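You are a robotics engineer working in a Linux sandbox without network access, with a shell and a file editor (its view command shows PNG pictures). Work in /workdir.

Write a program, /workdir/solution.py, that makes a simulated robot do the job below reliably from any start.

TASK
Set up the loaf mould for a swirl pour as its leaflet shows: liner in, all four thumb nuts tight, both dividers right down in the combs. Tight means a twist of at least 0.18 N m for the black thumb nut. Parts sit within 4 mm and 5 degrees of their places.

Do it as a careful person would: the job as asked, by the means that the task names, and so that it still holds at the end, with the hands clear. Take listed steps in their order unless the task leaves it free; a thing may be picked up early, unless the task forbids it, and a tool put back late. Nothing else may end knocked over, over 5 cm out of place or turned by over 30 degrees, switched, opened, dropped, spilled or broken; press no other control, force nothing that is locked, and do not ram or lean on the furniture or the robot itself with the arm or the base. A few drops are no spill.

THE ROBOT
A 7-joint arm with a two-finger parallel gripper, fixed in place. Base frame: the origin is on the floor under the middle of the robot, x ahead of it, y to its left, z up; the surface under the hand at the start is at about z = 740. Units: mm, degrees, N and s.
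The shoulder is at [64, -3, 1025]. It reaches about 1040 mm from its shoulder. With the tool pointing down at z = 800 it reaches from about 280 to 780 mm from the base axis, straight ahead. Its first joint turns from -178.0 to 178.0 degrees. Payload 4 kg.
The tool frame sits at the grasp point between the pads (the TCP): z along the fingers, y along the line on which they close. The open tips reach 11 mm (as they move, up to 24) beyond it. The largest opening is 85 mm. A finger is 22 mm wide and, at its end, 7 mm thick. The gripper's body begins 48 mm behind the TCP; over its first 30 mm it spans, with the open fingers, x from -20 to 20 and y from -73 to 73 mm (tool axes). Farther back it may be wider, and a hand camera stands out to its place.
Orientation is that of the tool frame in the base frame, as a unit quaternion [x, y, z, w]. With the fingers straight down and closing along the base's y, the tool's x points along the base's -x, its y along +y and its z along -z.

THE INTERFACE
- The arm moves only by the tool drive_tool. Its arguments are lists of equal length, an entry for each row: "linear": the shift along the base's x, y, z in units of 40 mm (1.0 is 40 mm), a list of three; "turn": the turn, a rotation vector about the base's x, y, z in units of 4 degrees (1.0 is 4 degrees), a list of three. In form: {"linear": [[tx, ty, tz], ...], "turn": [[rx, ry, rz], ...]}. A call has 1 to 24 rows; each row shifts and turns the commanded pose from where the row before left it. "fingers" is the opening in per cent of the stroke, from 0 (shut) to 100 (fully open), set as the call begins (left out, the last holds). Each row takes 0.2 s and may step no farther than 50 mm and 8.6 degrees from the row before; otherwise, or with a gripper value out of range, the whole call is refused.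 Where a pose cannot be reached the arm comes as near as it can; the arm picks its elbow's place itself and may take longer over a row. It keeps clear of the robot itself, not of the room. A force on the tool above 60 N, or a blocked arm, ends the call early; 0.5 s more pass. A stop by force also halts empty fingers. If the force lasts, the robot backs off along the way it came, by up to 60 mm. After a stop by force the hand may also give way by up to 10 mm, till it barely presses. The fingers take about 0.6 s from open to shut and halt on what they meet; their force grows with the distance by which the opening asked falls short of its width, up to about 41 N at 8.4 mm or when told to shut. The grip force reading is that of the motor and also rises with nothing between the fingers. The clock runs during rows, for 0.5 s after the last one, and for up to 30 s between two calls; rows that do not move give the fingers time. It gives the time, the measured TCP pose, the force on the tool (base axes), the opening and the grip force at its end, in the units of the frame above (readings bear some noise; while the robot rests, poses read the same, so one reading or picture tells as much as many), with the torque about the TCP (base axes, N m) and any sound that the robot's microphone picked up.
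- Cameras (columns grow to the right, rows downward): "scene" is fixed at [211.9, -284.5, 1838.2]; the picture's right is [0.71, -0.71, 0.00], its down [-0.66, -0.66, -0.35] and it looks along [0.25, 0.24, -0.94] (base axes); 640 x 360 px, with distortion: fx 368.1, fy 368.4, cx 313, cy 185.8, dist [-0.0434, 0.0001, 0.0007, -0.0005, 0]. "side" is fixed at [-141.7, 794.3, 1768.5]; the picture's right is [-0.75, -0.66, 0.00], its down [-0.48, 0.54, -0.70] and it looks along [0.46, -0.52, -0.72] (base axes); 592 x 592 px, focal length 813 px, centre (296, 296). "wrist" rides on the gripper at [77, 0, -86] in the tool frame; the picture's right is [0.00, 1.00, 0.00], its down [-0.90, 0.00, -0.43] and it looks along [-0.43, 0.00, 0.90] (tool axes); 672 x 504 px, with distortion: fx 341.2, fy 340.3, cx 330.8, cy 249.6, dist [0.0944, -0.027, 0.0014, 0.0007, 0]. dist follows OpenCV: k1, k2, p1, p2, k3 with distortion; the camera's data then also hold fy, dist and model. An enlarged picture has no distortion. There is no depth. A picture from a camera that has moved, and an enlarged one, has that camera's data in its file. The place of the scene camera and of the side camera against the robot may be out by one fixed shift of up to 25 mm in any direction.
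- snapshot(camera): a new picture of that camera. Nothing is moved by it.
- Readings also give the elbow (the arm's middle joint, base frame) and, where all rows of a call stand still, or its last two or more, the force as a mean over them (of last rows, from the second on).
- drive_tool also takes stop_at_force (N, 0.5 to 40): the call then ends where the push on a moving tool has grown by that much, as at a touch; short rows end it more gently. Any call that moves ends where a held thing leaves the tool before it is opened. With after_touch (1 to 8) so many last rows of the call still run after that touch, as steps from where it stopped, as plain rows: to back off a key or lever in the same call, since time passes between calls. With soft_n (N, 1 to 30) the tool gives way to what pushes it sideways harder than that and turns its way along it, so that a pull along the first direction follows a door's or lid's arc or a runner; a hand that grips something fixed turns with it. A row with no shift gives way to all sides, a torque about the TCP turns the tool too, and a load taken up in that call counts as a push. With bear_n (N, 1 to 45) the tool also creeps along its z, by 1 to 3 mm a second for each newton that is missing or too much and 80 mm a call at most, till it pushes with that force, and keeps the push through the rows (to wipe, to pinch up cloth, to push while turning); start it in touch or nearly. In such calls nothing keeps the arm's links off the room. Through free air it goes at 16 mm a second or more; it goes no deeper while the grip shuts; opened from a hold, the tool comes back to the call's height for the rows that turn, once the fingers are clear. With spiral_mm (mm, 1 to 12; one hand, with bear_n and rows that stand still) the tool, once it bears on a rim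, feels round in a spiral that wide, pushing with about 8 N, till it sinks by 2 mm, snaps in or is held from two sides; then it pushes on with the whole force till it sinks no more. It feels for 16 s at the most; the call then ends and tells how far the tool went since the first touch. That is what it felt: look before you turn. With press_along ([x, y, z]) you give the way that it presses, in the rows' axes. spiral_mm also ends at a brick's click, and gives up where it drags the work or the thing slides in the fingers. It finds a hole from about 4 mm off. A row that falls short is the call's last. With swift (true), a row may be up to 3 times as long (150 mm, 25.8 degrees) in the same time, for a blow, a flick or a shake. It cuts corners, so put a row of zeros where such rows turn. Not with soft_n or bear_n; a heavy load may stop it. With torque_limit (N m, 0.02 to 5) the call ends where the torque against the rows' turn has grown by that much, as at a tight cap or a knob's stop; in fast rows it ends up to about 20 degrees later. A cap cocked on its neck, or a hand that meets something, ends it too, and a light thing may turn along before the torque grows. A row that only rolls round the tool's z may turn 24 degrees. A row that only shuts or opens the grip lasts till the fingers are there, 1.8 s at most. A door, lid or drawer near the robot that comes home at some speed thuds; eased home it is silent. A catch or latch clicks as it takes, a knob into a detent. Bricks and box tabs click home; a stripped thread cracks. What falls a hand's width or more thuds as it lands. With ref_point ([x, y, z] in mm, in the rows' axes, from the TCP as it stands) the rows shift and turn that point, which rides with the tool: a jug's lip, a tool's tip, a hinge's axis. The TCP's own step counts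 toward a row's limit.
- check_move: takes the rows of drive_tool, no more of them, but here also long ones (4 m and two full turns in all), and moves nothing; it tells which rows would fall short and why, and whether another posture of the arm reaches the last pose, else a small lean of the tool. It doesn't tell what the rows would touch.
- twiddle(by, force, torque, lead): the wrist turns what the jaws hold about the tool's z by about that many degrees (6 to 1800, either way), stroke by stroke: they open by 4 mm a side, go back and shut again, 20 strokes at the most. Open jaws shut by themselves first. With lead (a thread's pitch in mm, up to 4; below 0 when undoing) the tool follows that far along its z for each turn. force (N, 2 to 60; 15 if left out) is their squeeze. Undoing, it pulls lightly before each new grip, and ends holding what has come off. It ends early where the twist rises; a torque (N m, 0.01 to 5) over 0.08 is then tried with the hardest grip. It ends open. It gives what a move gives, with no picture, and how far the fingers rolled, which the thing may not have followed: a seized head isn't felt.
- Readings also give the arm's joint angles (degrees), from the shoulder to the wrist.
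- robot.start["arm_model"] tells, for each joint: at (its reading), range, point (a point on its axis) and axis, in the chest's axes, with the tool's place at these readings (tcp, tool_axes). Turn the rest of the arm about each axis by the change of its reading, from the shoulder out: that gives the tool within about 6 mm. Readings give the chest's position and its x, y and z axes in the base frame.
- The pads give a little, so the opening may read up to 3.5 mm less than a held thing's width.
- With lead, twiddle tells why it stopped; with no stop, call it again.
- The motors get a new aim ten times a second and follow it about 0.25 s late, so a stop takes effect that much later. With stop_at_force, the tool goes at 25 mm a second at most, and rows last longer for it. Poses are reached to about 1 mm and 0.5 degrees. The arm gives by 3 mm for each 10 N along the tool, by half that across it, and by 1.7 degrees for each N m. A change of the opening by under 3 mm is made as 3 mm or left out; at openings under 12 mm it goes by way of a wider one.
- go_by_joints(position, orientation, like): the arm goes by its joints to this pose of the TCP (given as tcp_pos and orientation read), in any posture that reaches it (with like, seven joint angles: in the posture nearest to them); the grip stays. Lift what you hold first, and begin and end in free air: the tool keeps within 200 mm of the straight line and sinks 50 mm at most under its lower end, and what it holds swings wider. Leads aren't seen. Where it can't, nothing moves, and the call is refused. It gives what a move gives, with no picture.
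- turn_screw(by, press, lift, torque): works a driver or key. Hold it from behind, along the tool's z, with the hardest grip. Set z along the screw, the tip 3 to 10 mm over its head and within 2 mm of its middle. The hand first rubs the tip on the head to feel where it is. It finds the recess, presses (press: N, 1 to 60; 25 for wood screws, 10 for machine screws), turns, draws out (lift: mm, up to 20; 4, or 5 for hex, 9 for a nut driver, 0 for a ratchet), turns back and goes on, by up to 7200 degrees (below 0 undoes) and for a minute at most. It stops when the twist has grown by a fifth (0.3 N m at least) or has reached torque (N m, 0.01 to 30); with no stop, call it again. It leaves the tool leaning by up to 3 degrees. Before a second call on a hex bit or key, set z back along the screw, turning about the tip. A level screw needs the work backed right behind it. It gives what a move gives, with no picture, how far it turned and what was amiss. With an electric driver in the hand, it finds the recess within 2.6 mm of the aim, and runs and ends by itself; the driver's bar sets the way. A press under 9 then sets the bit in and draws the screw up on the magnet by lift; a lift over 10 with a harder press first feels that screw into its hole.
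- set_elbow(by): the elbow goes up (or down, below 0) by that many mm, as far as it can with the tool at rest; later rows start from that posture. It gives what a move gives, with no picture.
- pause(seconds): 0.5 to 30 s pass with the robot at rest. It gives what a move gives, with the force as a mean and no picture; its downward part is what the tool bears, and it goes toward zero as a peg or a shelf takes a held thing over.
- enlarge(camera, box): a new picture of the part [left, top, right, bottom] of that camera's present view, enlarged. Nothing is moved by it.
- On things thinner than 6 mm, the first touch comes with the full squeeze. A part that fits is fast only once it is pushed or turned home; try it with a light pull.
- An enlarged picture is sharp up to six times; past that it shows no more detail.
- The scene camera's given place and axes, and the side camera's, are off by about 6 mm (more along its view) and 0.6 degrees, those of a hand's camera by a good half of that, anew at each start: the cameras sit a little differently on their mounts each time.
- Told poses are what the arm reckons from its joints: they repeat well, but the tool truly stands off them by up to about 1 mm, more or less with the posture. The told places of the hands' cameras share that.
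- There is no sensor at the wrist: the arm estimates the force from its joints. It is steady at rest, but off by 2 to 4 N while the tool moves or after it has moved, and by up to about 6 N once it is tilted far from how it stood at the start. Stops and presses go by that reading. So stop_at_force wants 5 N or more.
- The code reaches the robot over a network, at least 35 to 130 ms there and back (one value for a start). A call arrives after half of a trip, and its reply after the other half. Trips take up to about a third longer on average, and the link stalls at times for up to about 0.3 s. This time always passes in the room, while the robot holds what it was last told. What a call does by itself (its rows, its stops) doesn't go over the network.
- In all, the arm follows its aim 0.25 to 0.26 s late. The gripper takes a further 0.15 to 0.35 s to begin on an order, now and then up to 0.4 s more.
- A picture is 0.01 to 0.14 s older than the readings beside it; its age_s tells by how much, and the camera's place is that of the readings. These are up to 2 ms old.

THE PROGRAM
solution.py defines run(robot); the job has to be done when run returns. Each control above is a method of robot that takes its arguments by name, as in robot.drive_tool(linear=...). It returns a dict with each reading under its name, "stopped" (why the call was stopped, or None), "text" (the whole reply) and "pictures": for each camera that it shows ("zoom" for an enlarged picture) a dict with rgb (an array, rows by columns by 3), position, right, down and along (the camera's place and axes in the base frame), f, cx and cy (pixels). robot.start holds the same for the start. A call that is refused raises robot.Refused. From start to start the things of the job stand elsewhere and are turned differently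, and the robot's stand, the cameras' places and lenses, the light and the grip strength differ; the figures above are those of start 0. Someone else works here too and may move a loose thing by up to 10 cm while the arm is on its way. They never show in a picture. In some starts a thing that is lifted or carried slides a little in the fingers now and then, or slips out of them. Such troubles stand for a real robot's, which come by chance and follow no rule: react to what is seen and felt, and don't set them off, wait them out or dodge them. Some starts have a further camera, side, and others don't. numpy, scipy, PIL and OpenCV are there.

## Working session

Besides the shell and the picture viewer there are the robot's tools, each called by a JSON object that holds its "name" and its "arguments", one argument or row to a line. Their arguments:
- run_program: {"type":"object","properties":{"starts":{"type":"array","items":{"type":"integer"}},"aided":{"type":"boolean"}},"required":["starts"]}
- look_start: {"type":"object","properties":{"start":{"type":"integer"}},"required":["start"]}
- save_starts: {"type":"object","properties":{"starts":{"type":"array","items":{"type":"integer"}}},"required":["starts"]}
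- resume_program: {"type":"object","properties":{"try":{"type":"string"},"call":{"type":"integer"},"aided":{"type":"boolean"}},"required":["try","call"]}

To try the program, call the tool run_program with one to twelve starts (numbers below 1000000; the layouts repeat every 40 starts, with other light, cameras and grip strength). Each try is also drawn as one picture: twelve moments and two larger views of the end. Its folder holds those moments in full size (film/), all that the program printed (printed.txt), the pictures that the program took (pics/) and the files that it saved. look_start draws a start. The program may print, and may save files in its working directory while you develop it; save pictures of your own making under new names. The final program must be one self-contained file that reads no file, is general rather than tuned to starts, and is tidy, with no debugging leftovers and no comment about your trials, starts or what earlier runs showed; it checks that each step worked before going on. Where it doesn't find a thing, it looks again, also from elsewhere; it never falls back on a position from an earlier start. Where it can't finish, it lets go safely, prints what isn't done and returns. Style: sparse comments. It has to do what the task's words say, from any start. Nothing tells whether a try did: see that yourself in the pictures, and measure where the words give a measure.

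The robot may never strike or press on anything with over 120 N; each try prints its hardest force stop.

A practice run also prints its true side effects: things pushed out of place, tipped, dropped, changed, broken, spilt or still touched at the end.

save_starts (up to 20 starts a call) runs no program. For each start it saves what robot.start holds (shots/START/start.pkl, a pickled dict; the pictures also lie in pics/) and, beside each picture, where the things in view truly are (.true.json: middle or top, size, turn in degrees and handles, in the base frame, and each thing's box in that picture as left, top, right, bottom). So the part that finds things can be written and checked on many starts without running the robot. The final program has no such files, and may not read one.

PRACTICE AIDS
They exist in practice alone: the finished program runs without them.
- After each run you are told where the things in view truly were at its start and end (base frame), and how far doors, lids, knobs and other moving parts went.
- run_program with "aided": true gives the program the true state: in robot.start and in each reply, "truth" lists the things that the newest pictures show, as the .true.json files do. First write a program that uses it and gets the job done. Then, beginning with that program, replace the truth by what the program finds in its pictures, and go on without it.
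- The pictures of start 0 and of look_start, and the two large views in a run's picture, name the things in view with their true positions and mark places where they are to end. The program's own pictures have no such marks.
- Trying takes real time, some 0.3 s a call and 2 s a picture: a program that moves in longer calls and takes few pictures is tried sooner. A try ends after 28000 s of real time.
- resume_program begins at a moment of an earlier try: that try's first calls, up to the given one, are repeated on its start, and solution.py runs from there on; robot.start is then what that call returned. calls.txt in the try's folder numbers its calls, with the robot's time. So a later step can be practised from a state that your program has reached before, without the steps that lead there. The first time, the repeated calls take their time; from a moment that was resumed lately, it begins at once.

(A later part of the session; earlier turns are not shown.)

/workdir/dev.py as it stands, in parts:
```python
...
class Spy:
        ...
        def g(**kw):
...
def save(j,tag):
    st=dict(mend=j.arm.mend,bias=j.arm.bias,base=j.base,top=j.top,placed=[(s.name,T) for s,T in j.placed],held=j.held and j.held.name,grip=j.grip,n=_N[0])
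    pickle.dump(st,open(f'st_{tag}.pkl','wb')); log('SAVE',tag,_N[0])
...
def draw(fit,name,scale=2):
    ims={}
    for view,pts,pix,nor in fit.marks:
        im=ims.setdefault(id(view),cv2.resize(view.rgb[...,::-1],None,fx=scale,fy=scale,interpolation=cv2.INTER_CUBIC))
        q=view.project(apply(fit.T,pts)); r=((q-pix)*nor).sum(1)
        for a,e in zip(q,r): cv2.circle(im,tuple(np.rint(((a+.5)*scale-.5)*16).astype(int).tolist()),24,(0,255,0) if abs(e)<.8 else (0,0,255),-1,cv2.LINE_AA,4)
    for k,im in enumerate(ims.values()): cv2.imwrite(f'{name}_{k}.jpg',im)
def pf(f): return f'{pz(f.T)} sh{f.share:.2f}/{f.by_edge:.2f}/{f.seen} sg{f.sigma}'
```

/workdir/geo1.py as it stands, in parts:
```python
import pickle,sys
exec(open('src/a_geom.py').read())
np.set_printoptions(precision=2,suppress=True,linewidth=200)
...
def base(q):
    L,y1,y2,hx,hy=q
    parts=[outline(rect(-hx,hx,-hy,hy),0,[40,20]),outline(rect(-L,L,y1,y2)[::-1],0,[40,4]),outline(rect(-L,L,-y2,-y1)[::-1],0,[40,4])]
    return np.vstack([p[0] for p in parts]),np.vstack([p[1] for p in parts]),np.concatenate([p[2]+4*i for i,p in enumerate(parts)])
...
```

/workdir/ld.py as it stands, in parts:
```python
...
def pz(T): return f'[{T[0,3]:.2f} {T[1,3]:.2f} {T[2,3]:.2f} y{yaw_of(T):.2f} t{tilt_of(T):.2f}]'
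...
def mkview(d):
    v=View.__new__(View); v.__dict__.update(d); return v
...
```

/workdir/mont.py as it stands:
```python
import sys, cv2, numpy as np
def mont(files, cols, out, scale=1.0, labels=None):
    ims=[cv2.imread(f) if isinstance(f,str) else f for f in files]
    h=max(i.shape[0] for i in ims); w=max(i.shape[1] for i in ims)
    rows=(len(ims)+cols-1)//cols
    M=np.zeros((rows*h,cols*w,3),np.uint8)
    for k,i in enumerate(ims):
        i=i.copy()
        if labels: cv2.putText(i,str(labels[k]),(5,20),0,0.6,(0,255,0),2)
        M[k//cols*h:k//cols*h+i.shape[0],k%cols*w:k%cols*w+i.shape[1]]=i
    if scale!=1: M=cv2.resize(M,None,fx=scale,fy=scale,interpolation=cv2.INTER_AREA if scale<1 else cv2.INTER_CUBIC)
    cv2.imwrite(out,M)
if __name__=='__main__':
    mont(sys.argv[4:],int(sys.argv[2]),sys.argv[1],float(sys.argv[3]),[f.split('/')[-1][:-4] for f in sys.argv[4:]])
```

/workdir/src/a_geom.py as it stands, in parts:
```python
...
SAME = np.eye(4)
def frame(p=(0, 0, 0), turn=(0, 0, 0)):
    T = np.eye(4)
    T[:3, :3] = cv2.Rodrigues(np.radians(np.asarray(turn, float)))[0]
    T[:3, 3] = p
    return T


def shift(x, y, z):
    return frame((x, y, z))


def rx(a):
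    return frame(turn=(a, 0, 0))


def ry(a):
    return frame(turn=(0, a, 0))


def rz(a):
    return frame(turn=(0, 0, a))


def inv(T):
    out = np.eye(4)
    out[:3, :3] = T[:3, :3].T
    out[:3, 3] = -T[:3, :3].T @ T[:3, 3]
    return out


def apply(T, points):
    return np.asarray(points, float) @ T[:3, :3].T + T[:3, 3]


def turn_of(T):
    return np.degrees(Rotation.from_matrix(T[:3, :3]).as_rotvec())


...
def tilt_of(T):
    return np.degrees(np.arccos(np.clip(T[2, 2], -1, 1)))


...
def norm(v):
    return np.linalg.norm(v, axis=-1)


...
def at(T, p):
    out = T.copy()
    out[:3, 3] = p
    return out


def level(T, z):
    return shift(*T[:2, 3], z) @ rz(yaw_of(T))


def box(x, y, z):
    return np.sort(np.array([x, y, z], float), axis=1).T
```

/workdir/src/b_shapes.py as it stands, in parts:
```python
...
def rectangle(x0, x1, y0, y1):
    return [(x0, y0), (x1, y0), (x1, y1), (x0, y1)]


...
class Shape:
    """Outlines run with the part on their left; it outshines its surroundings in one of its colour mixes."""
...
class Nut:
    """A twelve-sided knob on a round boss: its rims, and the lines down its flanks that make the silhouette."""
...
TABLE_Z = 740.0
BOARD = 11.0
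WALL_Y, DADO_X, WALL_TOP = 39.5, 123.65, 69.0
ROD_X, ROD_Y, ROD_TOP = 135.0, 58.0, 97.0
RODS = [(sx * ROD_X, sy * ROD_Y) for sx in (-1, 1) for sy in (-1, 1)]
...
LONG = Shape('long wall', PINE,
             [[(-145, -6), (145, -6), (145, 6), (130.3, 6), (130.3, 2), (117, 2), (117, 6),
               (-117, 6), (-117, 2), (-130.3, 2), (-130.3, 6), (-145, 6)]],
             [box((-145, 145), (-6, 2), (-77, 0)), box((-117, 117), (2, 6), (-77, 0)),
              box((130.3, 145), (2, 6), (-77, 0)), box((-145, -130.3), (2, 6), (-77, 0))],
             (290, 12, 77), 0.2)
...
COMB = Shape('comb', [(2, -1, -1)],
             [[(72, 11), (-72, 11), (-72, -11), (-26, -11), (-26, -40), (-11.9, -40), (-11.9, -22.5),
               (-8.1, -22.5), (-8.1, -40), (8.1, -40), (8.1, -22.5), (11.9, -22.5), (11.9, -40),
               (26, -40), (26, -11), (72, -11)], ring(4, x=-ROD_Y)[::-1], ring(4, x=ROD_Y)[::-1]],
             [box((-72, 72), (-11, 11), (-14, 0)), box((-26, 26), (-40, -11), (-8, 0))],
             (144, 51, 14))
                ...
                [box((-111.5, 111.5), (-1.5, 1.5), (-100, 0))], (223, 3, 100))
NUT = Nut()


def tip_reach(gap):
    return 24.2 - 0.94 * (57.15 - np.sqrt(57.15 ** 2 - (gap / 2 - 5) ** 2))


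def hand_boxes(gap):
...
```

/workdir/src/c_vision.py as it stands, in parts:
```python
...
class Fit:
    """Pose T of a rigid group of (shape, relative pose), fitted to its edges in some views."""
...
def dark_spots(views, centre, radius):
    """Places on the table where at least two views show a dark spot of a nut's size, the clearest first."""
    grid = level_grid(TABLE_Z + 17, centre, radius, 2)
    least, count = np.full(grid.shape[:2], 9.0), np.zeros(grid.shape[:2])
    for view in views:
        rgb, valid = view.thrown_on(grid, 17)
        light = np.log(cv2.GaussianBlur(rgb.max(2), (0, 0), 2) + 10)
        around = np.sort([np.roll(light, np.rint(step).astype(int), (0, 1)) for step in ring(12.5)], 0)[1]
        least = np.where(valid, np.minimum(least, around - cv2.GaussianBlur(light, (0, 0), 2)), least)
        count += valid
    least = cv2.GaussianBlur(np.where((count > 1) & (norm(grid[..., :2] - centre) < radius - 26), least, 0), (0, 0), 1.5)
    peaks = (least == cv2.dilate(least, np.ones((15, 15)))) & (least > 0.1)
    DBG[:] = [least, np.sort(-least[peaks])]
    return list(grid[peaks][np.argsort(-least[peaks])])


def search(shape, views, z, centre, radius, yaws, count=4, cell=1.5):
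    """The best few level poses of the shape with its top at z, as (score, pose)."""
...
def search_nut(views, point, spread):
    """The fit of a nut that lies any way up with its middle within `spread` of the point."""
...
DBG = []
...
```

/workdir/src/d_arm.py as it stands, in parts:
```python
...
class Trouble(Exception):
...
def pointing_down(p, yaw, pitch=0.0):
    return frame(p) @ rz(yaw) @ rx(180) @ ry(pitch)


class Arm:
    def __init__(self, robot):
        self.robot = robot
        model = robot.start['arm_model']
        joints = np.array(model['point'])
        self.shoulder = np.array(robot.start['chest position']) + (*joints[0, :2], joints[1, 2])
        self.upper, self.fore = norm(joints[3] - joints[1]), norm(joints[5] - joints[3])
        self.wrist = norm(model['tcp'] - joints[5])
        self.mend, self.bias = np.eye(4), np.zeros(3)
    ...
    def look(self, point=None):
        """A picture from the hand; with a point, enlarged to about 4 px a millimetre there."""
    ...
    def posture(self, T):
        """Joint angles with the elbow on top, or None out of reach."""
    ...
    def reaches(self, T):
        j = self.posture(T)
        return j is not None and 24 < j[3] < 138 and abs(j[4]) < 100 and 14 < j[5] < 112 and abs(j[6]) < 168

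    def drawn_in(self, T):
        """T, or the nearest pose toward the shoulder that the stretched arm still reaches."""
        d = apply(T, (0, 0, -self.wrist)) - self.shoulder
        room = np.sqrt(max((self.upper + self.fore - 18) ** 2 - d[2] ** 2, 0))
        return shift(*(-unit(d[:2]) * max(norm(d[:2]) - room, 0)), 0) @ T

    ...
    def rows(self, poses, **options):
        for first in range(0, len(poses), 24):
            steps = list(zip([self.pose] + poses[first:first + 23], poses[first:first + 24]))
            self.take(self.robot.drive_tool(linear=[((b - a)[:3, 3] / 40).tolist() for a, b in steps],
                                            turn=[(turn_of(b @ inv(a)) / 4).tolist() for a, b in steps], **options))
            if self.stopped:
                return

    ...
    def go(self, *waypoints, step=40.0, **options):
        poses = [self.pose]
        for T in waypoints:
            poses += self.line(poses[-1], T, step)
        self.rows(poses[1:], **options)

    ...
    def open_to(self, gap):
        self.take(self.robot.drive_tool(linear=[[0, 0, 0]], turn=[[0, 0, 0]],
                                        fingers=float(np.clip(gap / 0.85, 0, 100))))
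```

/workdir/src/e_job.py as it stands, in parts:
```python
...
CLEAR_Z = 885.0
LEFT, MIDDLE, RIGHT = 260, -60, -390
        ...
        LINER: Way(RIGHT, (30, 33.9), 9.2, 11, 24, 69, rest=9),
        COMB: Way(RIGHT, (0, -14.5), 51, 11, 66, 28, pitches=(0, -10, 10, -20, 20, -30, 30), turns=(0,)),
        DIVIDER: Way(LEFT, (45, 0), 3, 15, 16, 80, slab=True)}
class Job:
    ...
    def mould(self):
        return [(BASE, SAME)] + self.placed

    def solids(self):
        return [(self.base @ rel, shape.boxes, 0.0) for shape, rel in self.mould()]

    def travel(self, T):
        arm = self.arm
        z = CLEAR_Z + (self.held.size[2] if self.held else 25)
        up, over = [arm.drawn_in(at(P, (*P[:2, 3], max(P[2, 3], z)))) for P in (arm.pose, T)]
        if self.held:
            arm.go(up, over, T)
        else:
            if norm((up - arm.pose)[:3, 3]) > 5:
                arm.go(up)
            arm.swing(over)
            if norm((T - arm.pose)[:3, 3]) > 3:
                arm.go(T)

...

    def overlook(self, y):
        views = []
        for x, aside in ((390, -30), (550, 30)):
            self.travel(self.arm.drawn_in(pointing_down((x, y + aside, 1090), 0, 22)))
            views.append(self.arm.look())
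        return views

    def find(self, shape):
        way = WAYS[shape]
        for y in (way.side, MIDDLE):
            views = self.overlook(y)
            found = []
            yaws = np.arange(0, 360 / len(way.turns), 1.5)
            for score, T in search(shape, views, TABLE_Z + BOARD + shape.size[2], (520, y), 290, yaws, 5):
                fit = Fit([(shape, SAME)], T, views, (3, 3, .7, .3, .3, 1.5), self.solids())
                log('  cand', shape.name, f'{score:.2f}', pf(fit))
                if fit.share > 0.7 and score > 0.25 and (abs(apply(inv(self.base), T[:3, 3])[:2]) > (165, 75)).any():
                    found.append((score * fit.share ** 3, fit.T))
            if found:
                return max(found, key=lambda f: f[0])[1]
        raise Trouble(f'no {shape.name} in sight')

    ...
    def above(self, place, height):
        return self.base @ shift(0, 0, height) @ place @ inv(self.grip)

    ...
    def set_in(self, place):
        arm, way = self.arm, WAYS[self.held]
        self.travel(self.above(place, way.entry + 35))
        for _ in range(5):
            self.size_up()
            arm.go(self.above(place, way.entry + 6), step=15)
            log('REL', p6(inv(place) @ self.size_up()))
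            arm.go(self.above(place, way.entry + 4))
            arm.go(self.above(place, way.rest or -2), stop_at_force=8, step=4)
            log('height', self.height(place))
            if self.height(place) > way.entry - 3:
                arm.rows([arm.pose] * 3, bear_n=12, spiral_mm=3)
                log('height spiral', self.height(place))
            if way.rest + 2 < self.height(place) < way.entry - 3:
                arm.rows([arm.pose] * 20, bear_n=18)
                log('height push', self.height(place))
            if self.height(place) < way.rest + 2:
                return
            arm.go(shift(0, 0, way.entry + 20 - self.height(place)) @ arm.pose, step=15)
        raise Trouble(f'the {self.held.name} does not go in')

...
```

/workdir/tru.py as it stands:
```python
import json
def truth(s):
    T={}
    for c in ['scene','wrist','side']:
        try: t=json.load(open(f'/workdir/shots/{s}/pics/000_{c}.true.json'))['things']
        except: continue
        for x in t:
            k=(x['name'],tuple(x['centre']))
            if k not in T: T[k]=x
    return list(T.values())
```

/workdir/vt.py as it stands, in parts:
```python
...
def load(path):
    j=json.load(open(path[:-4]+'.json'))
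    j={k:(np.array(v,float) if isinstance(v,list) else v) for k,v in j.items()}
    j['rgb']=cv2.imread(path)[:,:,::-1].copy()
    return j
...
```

```bash
cd /workdir && python3 - <<'E'
p='src/a_geom.py'; s=open(p).read()
s=s.rstrip('\n')+'''


def clearance(ours, theirs):
    """At least how far two solids (pose, boxes) are apart."""
    def across_faces(T, a, b):
        middle, half = apply(T, a.mean(1))[:, None], ((a[:, 1] - a[:, 0]) / 2 @ abs(T[:3, :3]).T)[:, None]
        return np.maximum(b[:, 0] - middle - half, middle - half - b[:, 1]).max(2)

    T = inv(theirs[0]) @ ours[0]
    return np.maximum(across_faces(T, ours[1], theirs[1]), across_faces(inv(T), theirs[1], ours[1]).T).min()

'''
open(p,'w').write(s)
p='src/b_shapes.py'; s=open(p).read()
s=s.replace("BOARD = 11.0\n","")
s=s.replace("NUT = Nut()\n","""NUT = Nut()
BOARD = Shape('fittings board', [(2, 0, -2)], [rectangle(-160, 160, -125, 125)],
              [box((-160, 160), (-125, 125), (-11, 0))], (320, 250, 11), 0.5)
TABLE = np.array([box((-2000, 2000), (-2000, 2000), (-50, 0))])
CAMERA_AND_WRIST = np.array([box((35, 105), (-45, 45), (-125, -72)), box((-55, 55), (-55, 55), (-360, -150))])
""")
open(p,'w').write(s)
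p='src/e_job.py'; s=open(p).read()
s=s.replace("TABLE_Z + BOARD + shape.size[2]","TABLE_Z + BOARD.size[2] + shape.size[2]")
s=s.replace("z = CLEAR_Z + (self.held.size[2] if self.held else 25)","z = CLEAR_Z + max(self.held.size[2] if self.held else 0, 25)")
s=s.replace('''    def overlook(self, y):
        views = []
        for x, aside in ((390, -30), (550, 30)):
            self.travel(self.arm.drawn_in(pointing_down((x, y + aside, 1090), 0, 22)))
''','''    def overlook(self, y, count=2):
        views = []
        for x, aside, pitch in ((560, 30, 22), (380, -30, 18), (420, 30, 0), (490, -50, 24))[:count]:
            self.travel(self.arm.drawn_in(pointing_down((x, y + aside, 1090), 0, pitch)))
''')
open(p,'w').write(s)
E
cat > src/f_nuts.py <<'E'


# ---------------------------------------------------------------- the thumb nuts

KNOB = (0, 0, -5)
NUT_WIDTH, NUT_OPENING = 27.5, 41
NUT_SEAT = WALL_TOP + COMB.size[2] + NUT.size[2]
NUT_TRAVEL = ROD_TOP + NUT.size[2] - NUT_SEAT
TIGHT = 0.32


def nut_grasp(spin=15, lean=0, depth=5, aside=0):
    """The hand on two flats of the knob, leaning about the line between them."""
    return frame(KNOB) @ pointing_down((0, 0, 0), spin, lean) @ shift(aside, 0, depth - tip_reach(NUT_WIDTH))


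def slant(hand):
    return 180 - tilt_of(hand)


class Nuts:
    def __init__(self, job):
        self.job, self.arm = job, job.arm
        self.spots, self.board = [], None

    def seat(self, rod):
        return shift(*rod, NUT_SEAT)

    def scout(self, y):
        job = self.job
        views = job.overlook(y, 4)
        if y == RIGHT:
            _, T = search(BOARD, views, job.top - 20 + BOARD.size[2], (500, y), 200, np.arange(0, 180, 2), 1)[0]
            fit = Fit([(BOARD, SAME)], T, views, (3, 3, .3, .1, .1, 2), job.solids())
            log('board', pf(fit))
            self.board = fit.T
        self.spots = [p for p in dark_spots(views, (520, y), 340) if not job.in_mould(p)]
        log('spots', *self.spots, DBG[1][:7])

    def inspect(self, point):
        """The pose of the nut at about this point, from two sides; None if there is none."""
        arm, views = self.arm, []
        outward = rz(np.degrees(np.arctan2(*(point - arm.shoulder)[1::-1])))
        stands = [arm.drawn_in(frame(point) @ outward @ pointing_down((-32, side, 155), 0, 25.5)) for side in (-100, 100)]
        for T in sorted(stands, key=lambda T: norm((T - arm.pose)[:3, 3])):
            self.job.travel(T)
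            views.append(arm.look(point))
        fit = search_nut(views, point, (11, 11, 11))
        log('nut', pf(fit)); draw(fit, f'n{_N[0]}', 1)
        return fit.T if fit.share > 0.7 and fit.seen > 40 else None

    def find(self):
        for y in (None, RIGHT, MIDDLE, LEFT, RIGHT):
            if y is not None:
                self.scout(y)
            while self.spots:
                T = self.inspect(self.spots.pop(0))
                if T is not None:
                    return T
                if y is None:
                    break
        raise Trouble('no thumb nut in sight')

    def room(self, hand):
        """How far the hand keeps off everything known, with its jaws open or on a nut."""
        job = self.job
        things = job.solids() + [(shift(0, 0, job.top - 20), TABLE), (self.board, BOARD.boxes)]
        things += [(frame(p), np.array([box((-15, 15), (-15, 15), (-20, 12))])) for p in self.spots]
        ours = hand, np.concatenate([hand_boxes(NUT_OPENING), hand_boxes(NUT_WIDTH), CAMERA_AND_WRIST])
        return min(clearance(ours, thing) for thing in things)

    def workable(self, hand):
        return all(self.arm.reaches(P) for P in (hand, hand @ shift(0, 0, -30), shift(0, 0, 40) @ hand))

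    def on_rod(self, grip, rod):
        """The best place on the rod for a nut so held, or None."""
        places = [self.seat(rod) @ rz(yaw) for yaw in range(0, 360, 30)]
        hands = [(self.job.base @ place @ inv(grip), place) for place in places]
        good = [(abs(self.arm.posture(hand)[4]) + abs(self.arm.posture(hand)[6]), place) for hand, place in hands
                if slant(hand) < 34 and self.workable(hand) and self.room(hand) > 0]
        return min(good, key=lambda g: g[0])[1] if good else None

    def pitches(self, grip):
        """(cost, pitch) of the hand that lay a nut so held down upright, on its side or, failing that, on its top."""
        options = []
        for pitch in np.arange(-35, 66, 2.5):
            tilt = tilt_of(pointing_down((0, 0, 0), 0, pitch) @ grip)
            if tilt < 18:
                options.append((100 + 1.5 * tilt + abs(pitch), pitch))
            elif abs(tilt - 90) < 3 or tilt > 177:
                options.append((3 * tilt + abs(pitch), pitch))
        return sorted(options)

    def on_board(self, grip):
        """The hand's pose that lays a nut so held down better on the board, or None."""
        arm = self.arm
        spots = [self.board[:3, 3] + (x, y, 0) for x in (-100, -40, 20) for y in (20, -30)]
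        spots = [p for p in spots if all(norm((p - other)[:2]) > 60 for other in self.spots)]
        spots.sort(key=lambda p: abs(norm((p - arm.shoulder)[:2]) - 500))
        for _, pitch in self.pitches(grip)[:3]:
            for spot in spots:
                hands = []
                for yaw in range(-180, 180, 20):
                    hand = pointing_down(spot, yaw, pitch)
                    low = apply(hand @ grip, NUT.points)[:, 2].min()
                    hand = shift(*(spot - apply(hand @ grip, KNOB))[:2], spot[2] - low + 0.3) @ hand
                    if self.workable(hand):
                        hands.append((abs(arm.posture(hand)[4]) + abs(arm.posture(hand)[6]), hand))
                for _, hand in sorted(hands, key=lambda h: h[0]):
                    hand = shift(0, 0, np.clip(0.5 - self.room(hand), 0, 2.5)) @ hand
                    if self.room(hand) > 0.4:
                        return hand
        return None

    def plan(self, T, rod):
        """The grasp that brings the nut onto the rod, or else closest to upright."""
        options = []
        for lean in np.arange(-180, 180, 7.5):
            laid = self.pitches(inv(nut_grasp(lean=lean)))
            if not laid:
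                continue
            onward = 2 * abs(lean) if abs(lean) <= 30 else laid[0][0]
            for spin in range(15, 360, 30):
                hand = T @ nut_grasp(spin, lean)
                if slant(hand) < 56 and self.workable(hand):
                    cost = onward + slant(hand) + 0.15 * abs(self.arm.posture(hand)[6])
                    options += [(cost + 8 * (5 - depth) + 3 * abs(aside), (spin, lean, depth, aside))
                                for depth in (5, 3.5, 2) for aside in (0, -5, 5)]
        for _, how in sorted(options):
            grasp = nut_grasp(*how)
            if self.room(T @ grasp) > 1.2 and self.room(T @ grasp @ shift(0, 0, -15)) > 1.2:
                if self.on_rod(inv(grasp), rod) is not None or self.on_board(inv(grasp)) is not None:
                    log('plan', how, f'slant {slant(T @ grasp):.0f}', self.arm.posture(T @ grasp))
                    return grasp
        raise Trouble('a thumb nut is out of reach')

    def sight(self, T, sigma, solids=()):
        """The fit of a nut that is expected at T, in a close picture."""
        view = self.arm.look(apply(T, KNOB))
        fits = [Fit([(NUT, SAME)], T @ shift(0, 0, z) @ rz(spin), [view], sigma, solids, (8, 4, 2, 2))
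                for spin in (0, -10, 10) for z in (0, -2, 2)]
        fit = max(fits, key=lambda f: round(f.share, 1))
        draw(fit, f's{_N[0]}', 1)
        return fit

    def take(self, T, grasp):
        job, arm = self.job, self.arm
        job.travel(T @ grasp @ shift(0, 0, -30))
        arm.open_to(NUT_OPENING + 12)
        fit = self.sight(T, (2, 2, 1, 1, 1, 5))
        log('hover', p6(inv(T) @ fit.T), pf(fit))
        if fit.share < 0.6:
            return False
        T = frame((fit.T - T)[:3, 3] * (1, 1, 0)) @ T
        arm.go(T @ grasp @ shift(0, 0, -15), fingers=NUT_OPENING / 0.85)
        arm.go(T @ grasp, stop_at_force=10)
        arm.open_to(0)
        job.held, job.grip = NUT, inv(arm.pose) @ T
        if abs(arm.gap - NUT_WIDTH) > 1.5:
            self.release()
            return False
        arm.go(shift(0, 0, 30) @ arm.pose, step=10)
        return self.in_hand()

    def release(self):
        arm = self.arm
        arm.open_to(NUT_OPENING)
        self.job.held = None
        arm.go(arm.pose @ shift(0, 0, -25), step=12)

    def in_hand(self):
        """Measures how the nut sits in the fingers; False if it is gone."""
        job, arm = self.job, self.arm
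        if abs(arm.gap - NUT_WIDTH) > 4:
            job.held = None
            return False
        fit = self.sight(arm.pose @ job.grip, (2, 2, 2, 3, 3, 8))
        log('held', p6(inv(arm.pose @ job.grip) @ fit.T), pf(fit))
        if fit.share > 0.6:
            job.grip = inv(arm.pose) @ fit.T
        return True

    def lay_down(self):
        job, arm = self.job, self.arm
        hand = self.on_board(job.grip)
        if hand is None:
            raise Trouble('no room to turn a thumb nut over')
        log('lay', f'slant {slant(hand):.0f} tilt {tilt_of(hand @ job.grip):.0f}', arm.posture(hand))
        job.travel(shift(0, 0, 12) @ hand)
        arm.go(hand, stop_at_force=10, step=4)
        self.spots.insert(0, at(SAME, apply(arm.pose @ job.grip, KNOB))[:3, 3])
        self.release()

    def slip_on(self, place):
        """Slips the held nut over its rod, down to where the thread begins."""
        job, arm = self.job, self.arm
        job.travel(job.above(place, NUT_TRAVEL + 15))
        for _ in range(4):
            for height in (5, 3):
                if not self.in_hand():
                    return False
                job.check_mould(arm.look())
                log('REL', p6(inv(job.base @ place) @ arm.pose @ job.grip))
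                arm.go(job.above(place, NUT_TRAVEL + height))
            arm.go(job.above(place, 3), stop_at_force=6, step=2)
            log('height', job.height(place))
            if job.height(place) > NUT_TRAVEL - 5:
                arm.rows([arm.pose] * 3, bear_n=8, spiral_mm=3, press_along=[0, 0, -1])
                log('height spiral', job.height(place))
            if self.in_hand() and job.height(place) < NUT_TRAVEL - 5:
                self.release()
                return True
            arm.go(shift(0, 0, NUT_TRAVEL + 12 - job.height(place)) @ arm.pose)
        raise Trouble('a thumb nut does not go over its rod')

    def put_on(self, rod):
        for _ in range(9):
            T = self.find()
            if self.take(T, self.plan(T, rod)):
                place = self.on_rod(self.job.grip, rod)
                if place is None:
                    self.lay_down()
                elif self.slip_on(place):
                    return
        raise Trouble('could not put a thumb nut on')

    def measure(self, rod, height):
        """Looks at the nut on this rod, expected at this height over its seat; gives the hand's pose to turn it."""
        job, arm = self.job, self.arm
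        seat = job.base @ self.seat(rod)
        outward = np.degrees(np.arctan2(*(seat[:3, 3] - arm.shoulder)[1::-1]))
        T = shift(*seat[:2, 3], seat[2, 3] + height) @ rz(outward + 30)
        job.travel(T @ nut_grasp() @ shift(0, 0, -25))
        job.check_mould(arm.look())
        seat = job.base @ self.seat(rod)
        fit = self.sight(at(T, seat[:3, 3] + (0, 0, height)), (.3, .3, 2, 1, 1, 8))
        log('on rod', rod, (fit.T - seat)[:3, 3], pf(fit))
        if fit.share < 0.6:
            raise Trouble('a thumb nut is not on its rod')
        return (fit.T - seat)[2, 3], level(fit.T, fit.T[2, 3]) @ nut_grasp(depth=6.5)

    def turn(self, hand, degrees, torque):
        """Turns the nut down; gives how far the fingers rolled and whether the torque was reached."""
        arm = self.arm
        if abs(arm.gap - NUT_OPENING) > 3:
            arm.open_to(NUT_OPENING)
        arm.go(hand, stop_at_force=12)
        reply = arm.robot.twiddle(by=float(np.clip(degrees, 6, 1800)), force=15, torque=torque, lead=1.0)
        arm.take(reply)
        log('turned', degrees, torque, reply['fingers rolled'], reply['strokes'], reply['stopped'])
        arm.go(shift(0, 0, 25) @ arm.pose)
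        return reply['fingers rolled'], 'torque' in (reply['stopped'] or '')

    def clamp(self, rods):
        """Runs both nuts of a comb down before tightening either, since one alone would tip the comb."""
        for rod in rods:
            self.put_on(rod)
            save(self.job, f'nut{rod[0]:.0f}_{rod[1]:.0f}')
            height, hand = self.measure(rod, NUT_TRAVEL - 8.5)
            self.turn(hand, 360 * (height - 0.6), 0.1)
        save(self.job, f'down{rod[0]:.0f}')
        for torque in (0.1, TIGHT, TIGHT):
            for rod in rods:
                self.turn(self.measure(rod, 0)[1], 720, torque)
E
python3 - <<'E'
p='/workdir/src/e_job.py'; s=open(p).read()
s=s.replace('''    def travel(self, T):''','''    def in_mould(self, point):
        return (abs(apply(inv(self.base), point)[:2]) < (165, 75)).all()

    def check_mould(self, view, others=()):
        fit = Fit(self.mould(), level(self.base, self.top), [view], (3, 3, .3, .05, .05, 1), others)
        log('  mould', p6(inv(self.base) @ fit.T), f'{fit.share:.2f}/{fit.seen}')
        self.base = fit.T

    def travel(self, T):''',1)
s=s.replace("and (abs(apply(inv(self.base), T[:3, 3])[:2]) > (165, 75)).any():","and not self.in_mould(T[:3, 3]):")
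open(p,'w').write(s)
p='/workdir/src/c_vision.py'; s=open(p).read()
s=s.replace("& (least > 0.1)","& (least > 0.25)")
open(p,'w').write(s)
E
cat > t4.py <<'E'
exec(open('ld.py').read())
from tru import truth
_N=[0]
def log(*a): print('    ',*a)
def p6(T): return f'{T[:3,3]}{turn_of(T)}'
class R:
    start=pickle.load(open('shots/0/start.pkl','rb'))
    def snapshot(s,camera): return s.start
for s in (16,21,25,29,31,3):
    D=pickle.load(open(f'runs/022_start{s}/nuts.pkl','rb'))
    j=Job(R()); j.base=D['base']; j.top=j.base[2,3]; n=Nuts(j)
    j.placed=[(LONG,shift(0,sd*WALL_Y,WALL_TOP)@rz(90+90*sd)) for sd in (-1,1)]+[(COMB,shift(e*ROD_X,0,WALL_TOP+14)@rz(-90*e)) for e in (-1,1)]
    V=[mkview(z) for z in D['over']]
    _,T=search(BOARD,V,751,(500,RIGHT),200,np.arange(0,180,2),1)[0]; f=Fit([(BOARD,SAME)],T,V,(3,3,.3,.1,.1,2),j.solids()); n.board=f.T
    print(s,pz(f.T),f.share,[t['centre'] for t in D['all'] if 'fitt' in t['name']][0])
    for k,(t,P) in enumerate(zip(D['truth'],D['near'])):
        c=np.array(t['centre']); T=search_nut([mkview(z) for z in P],c,(4,4,4)).T
        n.spots=[np.array((*u['centre'][:2],757)) for u in D['truth'][k+1:]]
        print('  nut',pz(T))
        for it in range(4):
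            t0=time.time(); g=n.plan(T,RODS[k])
            if n.on_rod(inv(g),RODS[k]) is not None: print('      rod',f'{time.time()-t0:.1f}s'); break
            h=n.on_board(inv(g)); T=h@inv(g); print('      lay',pz(T),f'slant {slant(h):.0f}',j.arm.posture(h).round(),f'{time.time()-t0:.1f}s')
            if tilt_of(T)<20: T=level(T,n.board[2,3]+15)
E
python3 t4.py
```

```text
16 [449.55 -454.79 751.63 y3.15 t0.02] 0.6084142394822006 [450.0, -454.0, 745.0]
  nut [346.37 -604.85 753.71 y-67.25 t89.89]
     plan (345, np.float64(82.5), 5, 5) slant 11 [-69.88  68.49   0.    40.9  -11.1   74.76 -17.15]
      lay [348.14 -435.30 768.29 y-145.00 t17.50] slant 65 [ -30.   79.    0.   50.   45.  101. -142.] 0.1s
     plan (75, np.float64(0.0), 5, 0) slant 0 [-56.49  46.19   0.    89.85   0.    43.96 -13.51]
      rod 0.2s
  nut [422.05 -577.03 766.92 y9.52 t0.24]
     plan (285, np.float64(0.0), 5, 0) slant 0 [-57.79  66.02   0.    43.64   0.23  70.24  -7.77]
      rod 0.2s
  nut [517.69 -588.63 756.73 y-53.22 t24.31]Traceback (most recent call last):
  File "/workdir/t4.py", line 21, in <module>
    t0=time.time(); g=n.plan(T,RODS[k])
                      ~~~~~~^^^^^^^^^^^
  File "/workdir/src/f_nuts.py", line 135, in plan
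    raise Trouble('a thumb nut is out of reach')
Trouble: a thumb nut is out of reach
```

```bash
cd /workdir && sed -e 's/for s in (16,21,25,29,31,3)/for s in (16,)/' -e 's/^        for it in range(4):/        if k==2: break\n        for it in range(0):/' t4.py > t5.py && cat >> t5.py <<'E'
print(n.spots, apply(inv(n.board),apply(T,KNOB)))
for lean in np.arange(-60,61,15):
  for spin in range(15,360,30):
    h=T@nut_grasp(spin,lean)
    if slant(h)<56 and n.workable(h):
        ours=lambda h:(h,np.concatenate([hand_boxes(NUT_OPENING), hand_boxes(NUT_WIDTH), CAMERA_AND_WRIST]))
        b=max(((round(n.room(T@nut_grasp(spin,lean,d,a)),1),d,a) for d in (5,3.5,2) for a in (0,5,-5)))
        h=T@nut_grasp(spin,lean,*b[1:])
        print(lean,spin,round(slant(h)),b,'board',round(clearance(ours(h),(n.board,BOARD.boxes)),1),end=' | ')
E
python3 t5.py | sed 's/np.float64//g'
```

```text
16 [449.55 -454.79 751.63 y3.15 t0.02] 0.6084142394822006 [450.0, -454.0, 745.0]
  nut [346.37 -604.85 753.71 y-67.25 t89.89]
  nut [422.05 -577.03 766.92 y9.52 t0.24]
  nut [517.69 -588.63 756.73 y-53.22 t24.31]
[array([ 565., -582.,  757.])] [  60.81 -135.32    0.55]
-60 135 36 ((-6.1), 2, -5) board -5.8 | -60 195 48 ((-17.1), 2, -5) board -17.1 | -45 135 21 ((-4.7), 2, -5) board -4.7 | -45 165 24 ((-2.9), 3.5, -5) board -2.9 | -45 195 35 ((-0.5), 2, -5) board 0.6 | -45 225 47 ((-14.1), 2, -5) board -14.1 | -30 165 11 ((-0.0), 2, -5) board -0.0 | -30 195 24 ((0.8), 2, -5) board 1.8 | 30 15 24 ((0.8), 2, 5) board 1.8 | 30 345 11 ((-0.0), 2, 5) board -0.0 | 45 15 35 ((-0.5), 2, 5) board 0.6 | 45 45 47 ((-3.6), 2, 5) board 1.2 | 45 315 21 ((-4.7), 2, 5) board -4.7 | 45 345 24 ((-2.9), 3.5, 5) board -2.9 | 60 15 48 ((-1.6), 2, 5) board -0.3 | 60 315 36 ((-6.1), 2, 5) board -5.8 | 
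```

```bash
cd /workdir && python3 - <<'E'
p='/workdir/src/f_nuts.py'; s=open(p).read()
s=s.replace("NUT_WIDTH, NUT_OPENING = 27.5, 41","NUT_WIDTH, NUT_OPENING = 27.5, 37")
s=s.replace("box((-15, 15), (-15, 15), (-20, 12))","box((-14, 14), (-14, 14), (-20, 10))")
s=s.replace("for depth in (5, 3.5, 2) for aside in (0, -5, 5)]","for depth in (5, 3, 1) for aside in (0, -4, 4, -7, 7)]")
a=s.index("        for _, how in sorted(options):"); b=s.index("        raise Trouble('a thumb nut is out of reach')")
s=s[:a]+'''        for margin in (1.5, 0.3, -1):
            for _, how in sorted(options):
                grasp = nut_grasp(*how)
                if all(self.room(T @ grasp @ shift(0, 0, back)) > margin for back in (0, -15)):
                    if self.on_rod(inv(grasp), rod) is not None or self.on_board(inv(grasp)) is not None:
                        log('plan', np.array(how), margin, f'slant {slant(T @ grasp):.0f}', self.arm.posture(T @ grasp).round())
                        return grasp
'''+s[b:]
open(p,'w').write(s)
E
python3 t4.py
```

```text
16 [449.55 -454.79 751.63 y3.15 t0.02] 0.6084142394822006 [450.0, -454.0, 745.0]
  nut [346.37 -604.85 753.71 y-67.25 t89.89]
     plan [345.   82.5   5.    4. ] 1.5 slant 11 [-70.  68.   0.  41. -11.  75. -17.]
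      lay [348.14 -435.30 768.29 y-145.00 t17.50] slant 65 [ -30.   79.    0.   50.   45.  101. -142.] 0.2s
     plan [75.  0.  5.  0.] 1.5 slant 0 [-56.  46.   0.  90.   0.  44. -14.]
      rod 0.2s
  nut [422.05 -577.03 766.92 y9.52 t0.24]
     plan [285.   0.   5.   0.] 1.5 slant 0 [-58.  66.   0.  44.   0.  70.  -8.]
      rod 0.2s
  nut [517.69 -588.63 756.73 y-53.22 t24.31]
     plan [15. 30.  1.  4.] 1.5 slant 24 [-62.  72.   0.  37. -25.  66.  28.]
      rod 0.2s
  nut [565.43 -585.91 756.84 y-42.18 t23.86]
     plan [315.  45.   5.   4.] 1.5 slant 21 [-43.  70.   0.  40.  19.  57. -52.]
      lay [349.55 -434.79 766.93 y-135.00 t0.00] slant 45 [ -40.   73.    0.   46.   27.   97. -146.] 0.2s
     plan [75.  0.  5.  0.] 1.5 slant 0 [-56.  46.   0.  90.   0.  44.  -4.]
      rod 0.2s
21 [465.01 -351.89 751.15 y2.93 t0.09] 0.7243589743589743 [465.0, -353.0, 745.0]
  nut [382.87 -511.99 740.51 y119.86 t179.89]
     plan [ 15.  157.5   1.   -4. ] 1.5 slant 23 [-51.  73.   0.  35.  13.  91.  33.]
      lay [427.51 -327.57 765.55 y45.00 t92.50] slant 65 [-70.  76.   0.  59. -44.  97. 147.] 0.5s
     plan [15. 75.  5.  0.] 1.5 slant 17 [-31.  44.   0.  99.  28.  41.  69.]
      lay [425.44 -331.14 768.76 y45.00 t10.00] slant 65 [-70.  76.   0.  60. -44.  96. 147.] 0.2s
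     plan [285.   0.   5.   0.] 1.5 slant 0 [-42.  44.   0.  96.   0.  40.  12.]
      rod 0.2s
  nut [442.41 -476.01 766.18 y-7.10 t0.13]
     plan [315.   0.   5.   0.] 1.5 slant 0 [-51.  56.   0.  68.  -0.  57.  -1.]
      rod 0.2s
  nut [508.31 -435.65 766.35 y30.32 t0.21]
     plan [285.   0.   5.   0.] 1.5 slant 0 [-44.  58.   0.  63.  -0.  60.  -0.]
      rod 0.2s
  nut [591.04 -499.72 753.57 y-92.64 t90.01]
     plan [15. 90.  5.  0.] 1.5 slant 11 [-47.  67.   0.  44.  -9.  62. -38.]
      lay [428.84 -335.10 765.40 y-55.00 t87.50] slant 2 [-42.  42.   0.  99.  -0.  36.   2.] 0.2s
     plan [15. 60.  5.  0.] 1.5 slant 28 [-42.  63.   0.  58.   1.  87.   1.]
      lay [425.01 -331.89 768.78 y-175.00 t0.00] slant 60 [ -20.   79.    0.   45.   36.  106. -146.] 0.1s
     plan [135.   0.   5.   0.] 1.5 slant 0 [-42.  44.   0.  96.   0.  40.   2.]
      rod 0.2s
25 [520.84 -438.13 750.40 y-0.56 t0.03] 0.6757679180887372 [521.0, -438.0, 745.0]
  nut [409.46 -601.47 738.56 y59.88 t179.84]
     plan [255.  142.5   1.   -7. ] 1.5 slant 37 [-50.  55.   0.  90.  81.  21.  70.]
      lay [416.15 -419.84 766.43 y-55.00 t87.50] slant 55 [ -28.   81.    0.   34.   39.  104. -137.] 0.4s
     plan [255.   37.5   5.    0. ] 1.5 slant 50 [-76.  58.   0.  91. -62.  59. -36.]
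      lay [420.84 -418.13 766.55 y-55.00 t0.00] slant 38 [ -33.   67.    0.   56.   29.   83. -138.] 0.2s
     plan [15.  0.  5.  0.] 1.5 slant 0 [-49.  49.   0.  83.   0.  48.   9.]
      rod 0.2s
  nut [460.33 -538.76 764.56 y-45.91 t0.68]
     plan [345.   0.   5.   0.] 1.5 slant 1 [-53.  65.   0.  46.  -0.  69.  -8.]
      rod 0.2s
  nut [527.32 -540.24 764.27 y18.70 t0.07]
     plan [285.    7.5   5.    0. ] 1.5 slant 8 [-49.  65.   0.  48.   1.  60.  -8.]
      rod 0.2s
  nut [632.92 -578.20 755.01 y-108.05 t23.82]
     plan [45.  37.5  1.   4. ] 0.3 slant 23 [-48.  70.   0.  40. -10.  48. -14.]
      lay [420.84 -418.13 765.70 y155.00 t0.00] slant 38 [ -33.   66.    0.   56.   29.   83. -138.] 0.3s
     plan [165.   0.   5.   0.] 1.5 slant 0 [-49.  49.   0.  83.   0.  48.   9.]
      rod 0.2s
29 [546.27 -401.19 751.67 y177.36 t0.09] 0.6732673267326733 [546.0, -401.0, 745.0]
  nut [402.88 -517.16 766.90 y18.25 t0.24]
     plan [285.   0.   5.   0.] 1.5 slant 0 [-56.  57.   0.  65.   0.  58.  -0.]
      rod 0.2s
  nut [551.14 -540.84 757.27 y-86.33 t51.98]
     plan [15. 45.  3.  0.] 1.5 slant 17 [-55.  74.   0.  30. -18.  75. -19.]
      lay [446.27 -381.19 766.97 y65.00 t0.00] slant 45 [-60.  78.   0.  35. -28. 104. 143.] 0.2s
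     plan [255.   0.   5.   0.] 1.5 slant 0 [-45.  48.   0.  85.   0.  47.   5.]
      rod 0.2s
  nut [609.70 -506.59 767.24 y6.23 t0.14]
     plan [315.    7.5   5.    0. ] 1.5 slant 7 [-43.  71.   0.  32.  -0.  70.   4.]
      rod 0.2s
  nut [686.81 -502.92 766.98 y-6.72 t0.43]
     plan [315.   22.5   5.    4. ] 1.5 slant 23 [-36.  68.   0.  43.   8.  47. -20.]
      rod 0.2s
31 [463.83 -405.43 751.23 y3.49 t0.03] 0.6733333333333333 [463.0, -405.0, 745.0]
  nut [355.71 -533.15 765.68 y15.81 t0.20]
     plan [285.   0.   5.   0.] 1.5 slant 0 [-61.  56.   0.  68.  -0.  57.   2.]
      rod 0.2s
  nut [435.30 -504.32 765.69 y3.25 t0.12]
     plan [315.   0.   5.   0.] 1.5 slant 0 [-53.  58.   0.  62.  -0.  60.  12.]
      rod 0.2s
  nut [492.90 -494.81 765.75 y8.77 t0.19]
     plan [315.   0.   5.   0.] 1.5 slant 0 [-49.  62.   0.  53.  -0.  65.  13.]
      rod 0.2s
  nut [594.96 -543.35 753.70 y-51.96 t90.03]
     plan [15.  97.5  1.   0. ] 1.5 slant 26 [-55.  70.   0.  41. -27.  61.   4.]
      lay [366.33 -389.75 765.48 y-75.00 t87.50] slant 10 [-51.  38.   0. 108.   4.  24. -13.] 0.2s
     plan [15. 60.  5.  0.] 1.5 slant 28 [-54.  62.   0.  59.  -3.  86.  -5.]
      lay [363.83 -385.43 768.81 y45.00 t0.00] slant 60 [-76.  76.   0.  53. -38.  99. 147.] 0.2s
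     plan [255.   0.   5.   0.] 1.5 slant 0 [-52.  43.   0.  97.   0.  40.  -8.]
      rod 0.2s
3 [446.88 -443.85 750.96 y2.39 t0.04] 0.62 [446.0, -444.0, 745.0]
  nut [354.80 -566.42 766.04 y14.44 t0.07]
     plan [285.   0.   5.   0.] 1.5 slant 0 [-63.  59.   0.  59.  -0.  62.   2.]
      rod 0.2s
  nut [437.57 -561.10 766.17 y20.40 t0.17]
     plan [285.   0.   5.   0.] 1.5 slant 0 [-56.  65.   0.  46.  -0.  69.   2.]
      rod 0.2s
  nut [501.00 -580.20 756.05 y-46.37 t24.63]
     plan [15. 30.  1.  0.] 1.5 slant 21 [-62.  72.   0.  35. -22.  71.  33.]
      rod 0.2s
  nut [593.50 -536.64 766.06 y-5.62 t0.61]
     plan [315.    7.5   5.    0. ] 1.5 slant 8 [-45.  73.   0.  28.   1.  71.  -6.]
      rod 0.2s
```

```bash
cd /workdir && ls shots/21/pics shots/16/pics | head -20; python3 mont.py v/a.png 3 0.9 shots/{16,21,25}/pics/000_scene.png runs/022_start{16,21,25}/film/08*.png; python3 -c "
import cv2;print(cv2.imread('/workdir/v/a.png').shape)"
```

```text
shots/16/pics:
000_scene.json
000_scene.png
000_scene.true.json
000_side.json
000_side.png
000_side.true.json
000_wrist.json
000_wrist.png
000_wrist.true.json

shots/21/pics:
000_scene.json
000_scene.png
000_scene.true.json
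000_side.json
000_side.png
000_side.true.json
000_wrist.json
000_wrist.png
(720, 1728, 3)
```

View /workdir/v/a.png

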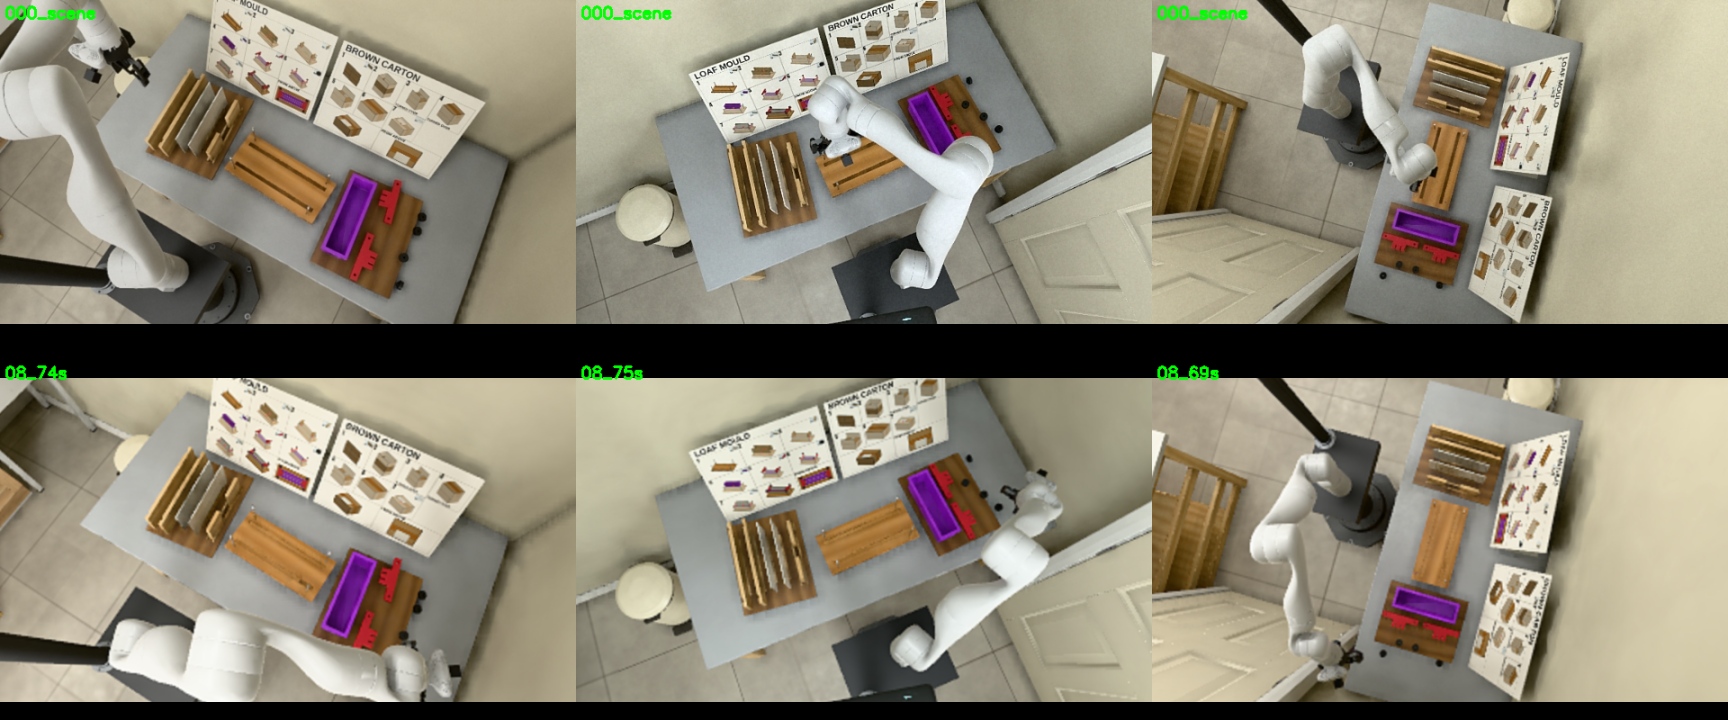

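```bash
cd /workdir && python3 - <<'E'
p='/workdir/src/f_nuts.py'; s=open(p).read()
s=s.replace('''        things = job.solids() + [(shift(0, 0, job.top - 20), TABLE), (self.board, BOARD.boxes)]
''','''        middle = frame(self.board[:3, 3])
        table, wall, leaflet = shift(0, 0, job.top - 20), middle @ shift(0, -285, 0), middle @ shift(215, 0, 0)
        things = job.solids() + [(self.board, BOARD.boxes), (table, SLAB), (wall @ rx(-90), SLAB), (leaflet @ ry(-66), SLAB)]
''')
a=s.index("        stands = [arm.drawn_in"); b=s.index("        for T in sorted(stands")
s=s[:a]+'''        stands = []
        for side in (-100, 100):
            poses = [frame(point) @ outward @ pointing_down((x, side, 155), 0, 25.5) for x in range(-32, -200, -25)]
            stands.append(next((T for T in poses if arm.reaches(T) and self.room(T) > 10), arm.drawn_in(poses[-1])))
'''+s[b:]
s=s.replace("hands.append((abs(arm.posture(hand)[4]) + abs(arm.posture(hand)[6]), hand))","hands.append((abs(arm.posture(hand)[6]), hand))")
s=s.replace('''def slant(hand):
    return 180 - tilt_of(hand)


''','')
open(p,'w').write(s)
p='/workdir/src/b_shapes.py'; s=open(p).read()
s=s.replace("TABLE = np.array([box((-2000, 2000), (-2000, 2000), (-50, 0))])","SLAB = np.array([box((-2000, 2000), (-2000, 2000), (-1000, 0))])")
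open(p,'w').write(s)
p='/workdir/src/d_arm.py'; s=open(p).read()
s=s.replace('''class Arm:''','''def slant(hand):
    return 180 - tilt_of(hand)


class Arm:''')
open(p,'w').write(s)
p='/workdir/src/e_job.py'; s=open(p).read()
s=s.replace('''        z = CLEAR_Z + max(self.held.size[2] if self.held else 0, 25)
''','''        z = CLEAR_Z + max(self.held.size[2] if self.held else 0, 25) + 40 * (max(slant(arm.pose), slant(T)) > 34)
''')
s=s.replace("        if self.held:\n            arm.go(up, over, T)","        if self.held not in (None, NUT):\n            arm.go(up, over, T)")
s=s.replace("bear_n=12, spiral_mm=3)","bear_n=12, spiral_mm=3, press_along=[0, 0, -1])").replace("bear_n=18)","bear_n=18, press_along=[0, 0, -1])")
s=s.replace("pitches=(0, -10, 10, -20, 20, -30, 30)","pitches=(0, -10, 10, -20, 20, -30, 30, 40, 48)")
open(p,'w').write(s)
E
python3 t4.py | grep -v "^  nut" | grep -A0 "lay\|rror\|Trouble"
cat > t6.py <<'E'
exec(open('ld.py').read())
from tru import truth
class R:
    start=pickle.load(open('shots/0/start.pkl','rb'))
    def snapshot(s,camera): return s.start
for s in range(40):
    j=Job(R()); T=truth(s); b=[t for t in T if 'base' in t['name']][0]; j.base=shift(*b['centre'][:2],760)@rz(b['yaw'])
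    out=[]
    for t in T:
        if 'comb' in t['name']:
            P=shift(*t['centre'][:2],765)@rz(t['yaw']+90)@shift(0,14.5,0)
            r=[]
            for end in (-1,1):
                try: g,_=j.plan(COMB,P,shift(end*ROD_X,0,83)@rz(-90*end)); r.append(round(slant(g)))
                except Trouble: r.append('X')
            if r!=[0,0]: out.append((t['centre'][:2],t['yaw'],r))
    if out: print(s,out)
E
python3 t6.py
```

```text
      lay [348.14 -435.30 768.29 y-145.00 t17.50] slant 65 [ -30.   79.    0.   50.   45.  101. -142.] 0.2s
--
      lay [349.55 -434.79 766.93 y85.00 t0.00] slant 45 [-79.  62.   0.  73. -40.  75. 140.] 0.2s
--
      lay [428.84 -328.68 765.55 y25.00 t92.50] slant 65 [-76.  69.   0.  83. -56.  80. 154.] 0.6s
--
      lay [425.01 -331.89 768.52 y-175.00 t0.00] slant 52 [ -22.   73.    0.   53.   32.   97. -147.] 0.2s
--
      lay [428.84 -335.10 765.40 y-55.00 t87.50] slant 2 [-42.  42.   0.  99.  -0.  36.   2.] 0.2s
--
      lay [425.01 -331.89 768.78 y25.00 t0.00] slant 60 [-74.  65.   0.  86. -55.  75. 152.] 0.2s
--
      lay [416.15 -419.84 766.43 y-55.00 t87.50] slant 55 [ -28.   81.    0.   34.   39.  104. -137.] 0.5s
--
      lay [420.84 -418.13 766.55 y-15.00 t0.00] slant 38 [ -28.   53.    0.   91.   52.   51. -131.] 0.2s
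--
      lay [420.84 -418.13 765.70 y-165.00 t0.00] slant 38 [ -28.   53.    0.   91.   51.   51. -130.] 0.4s
--
      lay [446.27 -381.19 767.79 y-155.00 t0.00] slant 45 [ -22.   64.    0.   68.   40.   76. -138.] 0.2s
--
      lay [366.33 -389.75 765.48 y-75.00 t87.50] slant 10 [-51.  38.   0. 108.   4.  24. -13.] 0.2s
--
      lay [363.83 -385.43 768.81 y-175.00 t0.00] slant 60 [ -27.   74.    0.   57.   39.   96. -147.] 0.2s
5 [([635.0, -473.0], -90.0, [10, 10])]
6 [([632.0, -485.0], 88.0, [10, 10])]
9 [([635.0, -430.0], -87.0, [10, 10])]
15 [([647.0, -476.0], -93.0, [10, 10])]
17 [([616.0, -480.0], -91.0, [10, 10])]
22 [([675.0, -542.0], 179.0, ['X', 'X'])]
23 [([590.0, -524.0], -93.0, [10, 10])]
24 [([641.0, -422.0], -92.0, [10, 10])]
25 [([604.0, -461.0], -91.0, [10, 10])]
27 [([662.0, -407.0], -96.0, [10, 10])]
28 [([569.0, -532.0], -87.0, [10, 10])]
32 [([685.0, -373.0], -90.0, [10, 10])]
34 [([607.0, -492.0], -91.0, [10, 10])]
38 [([695.0, -430.0], -94.0, [20, 20])]
```

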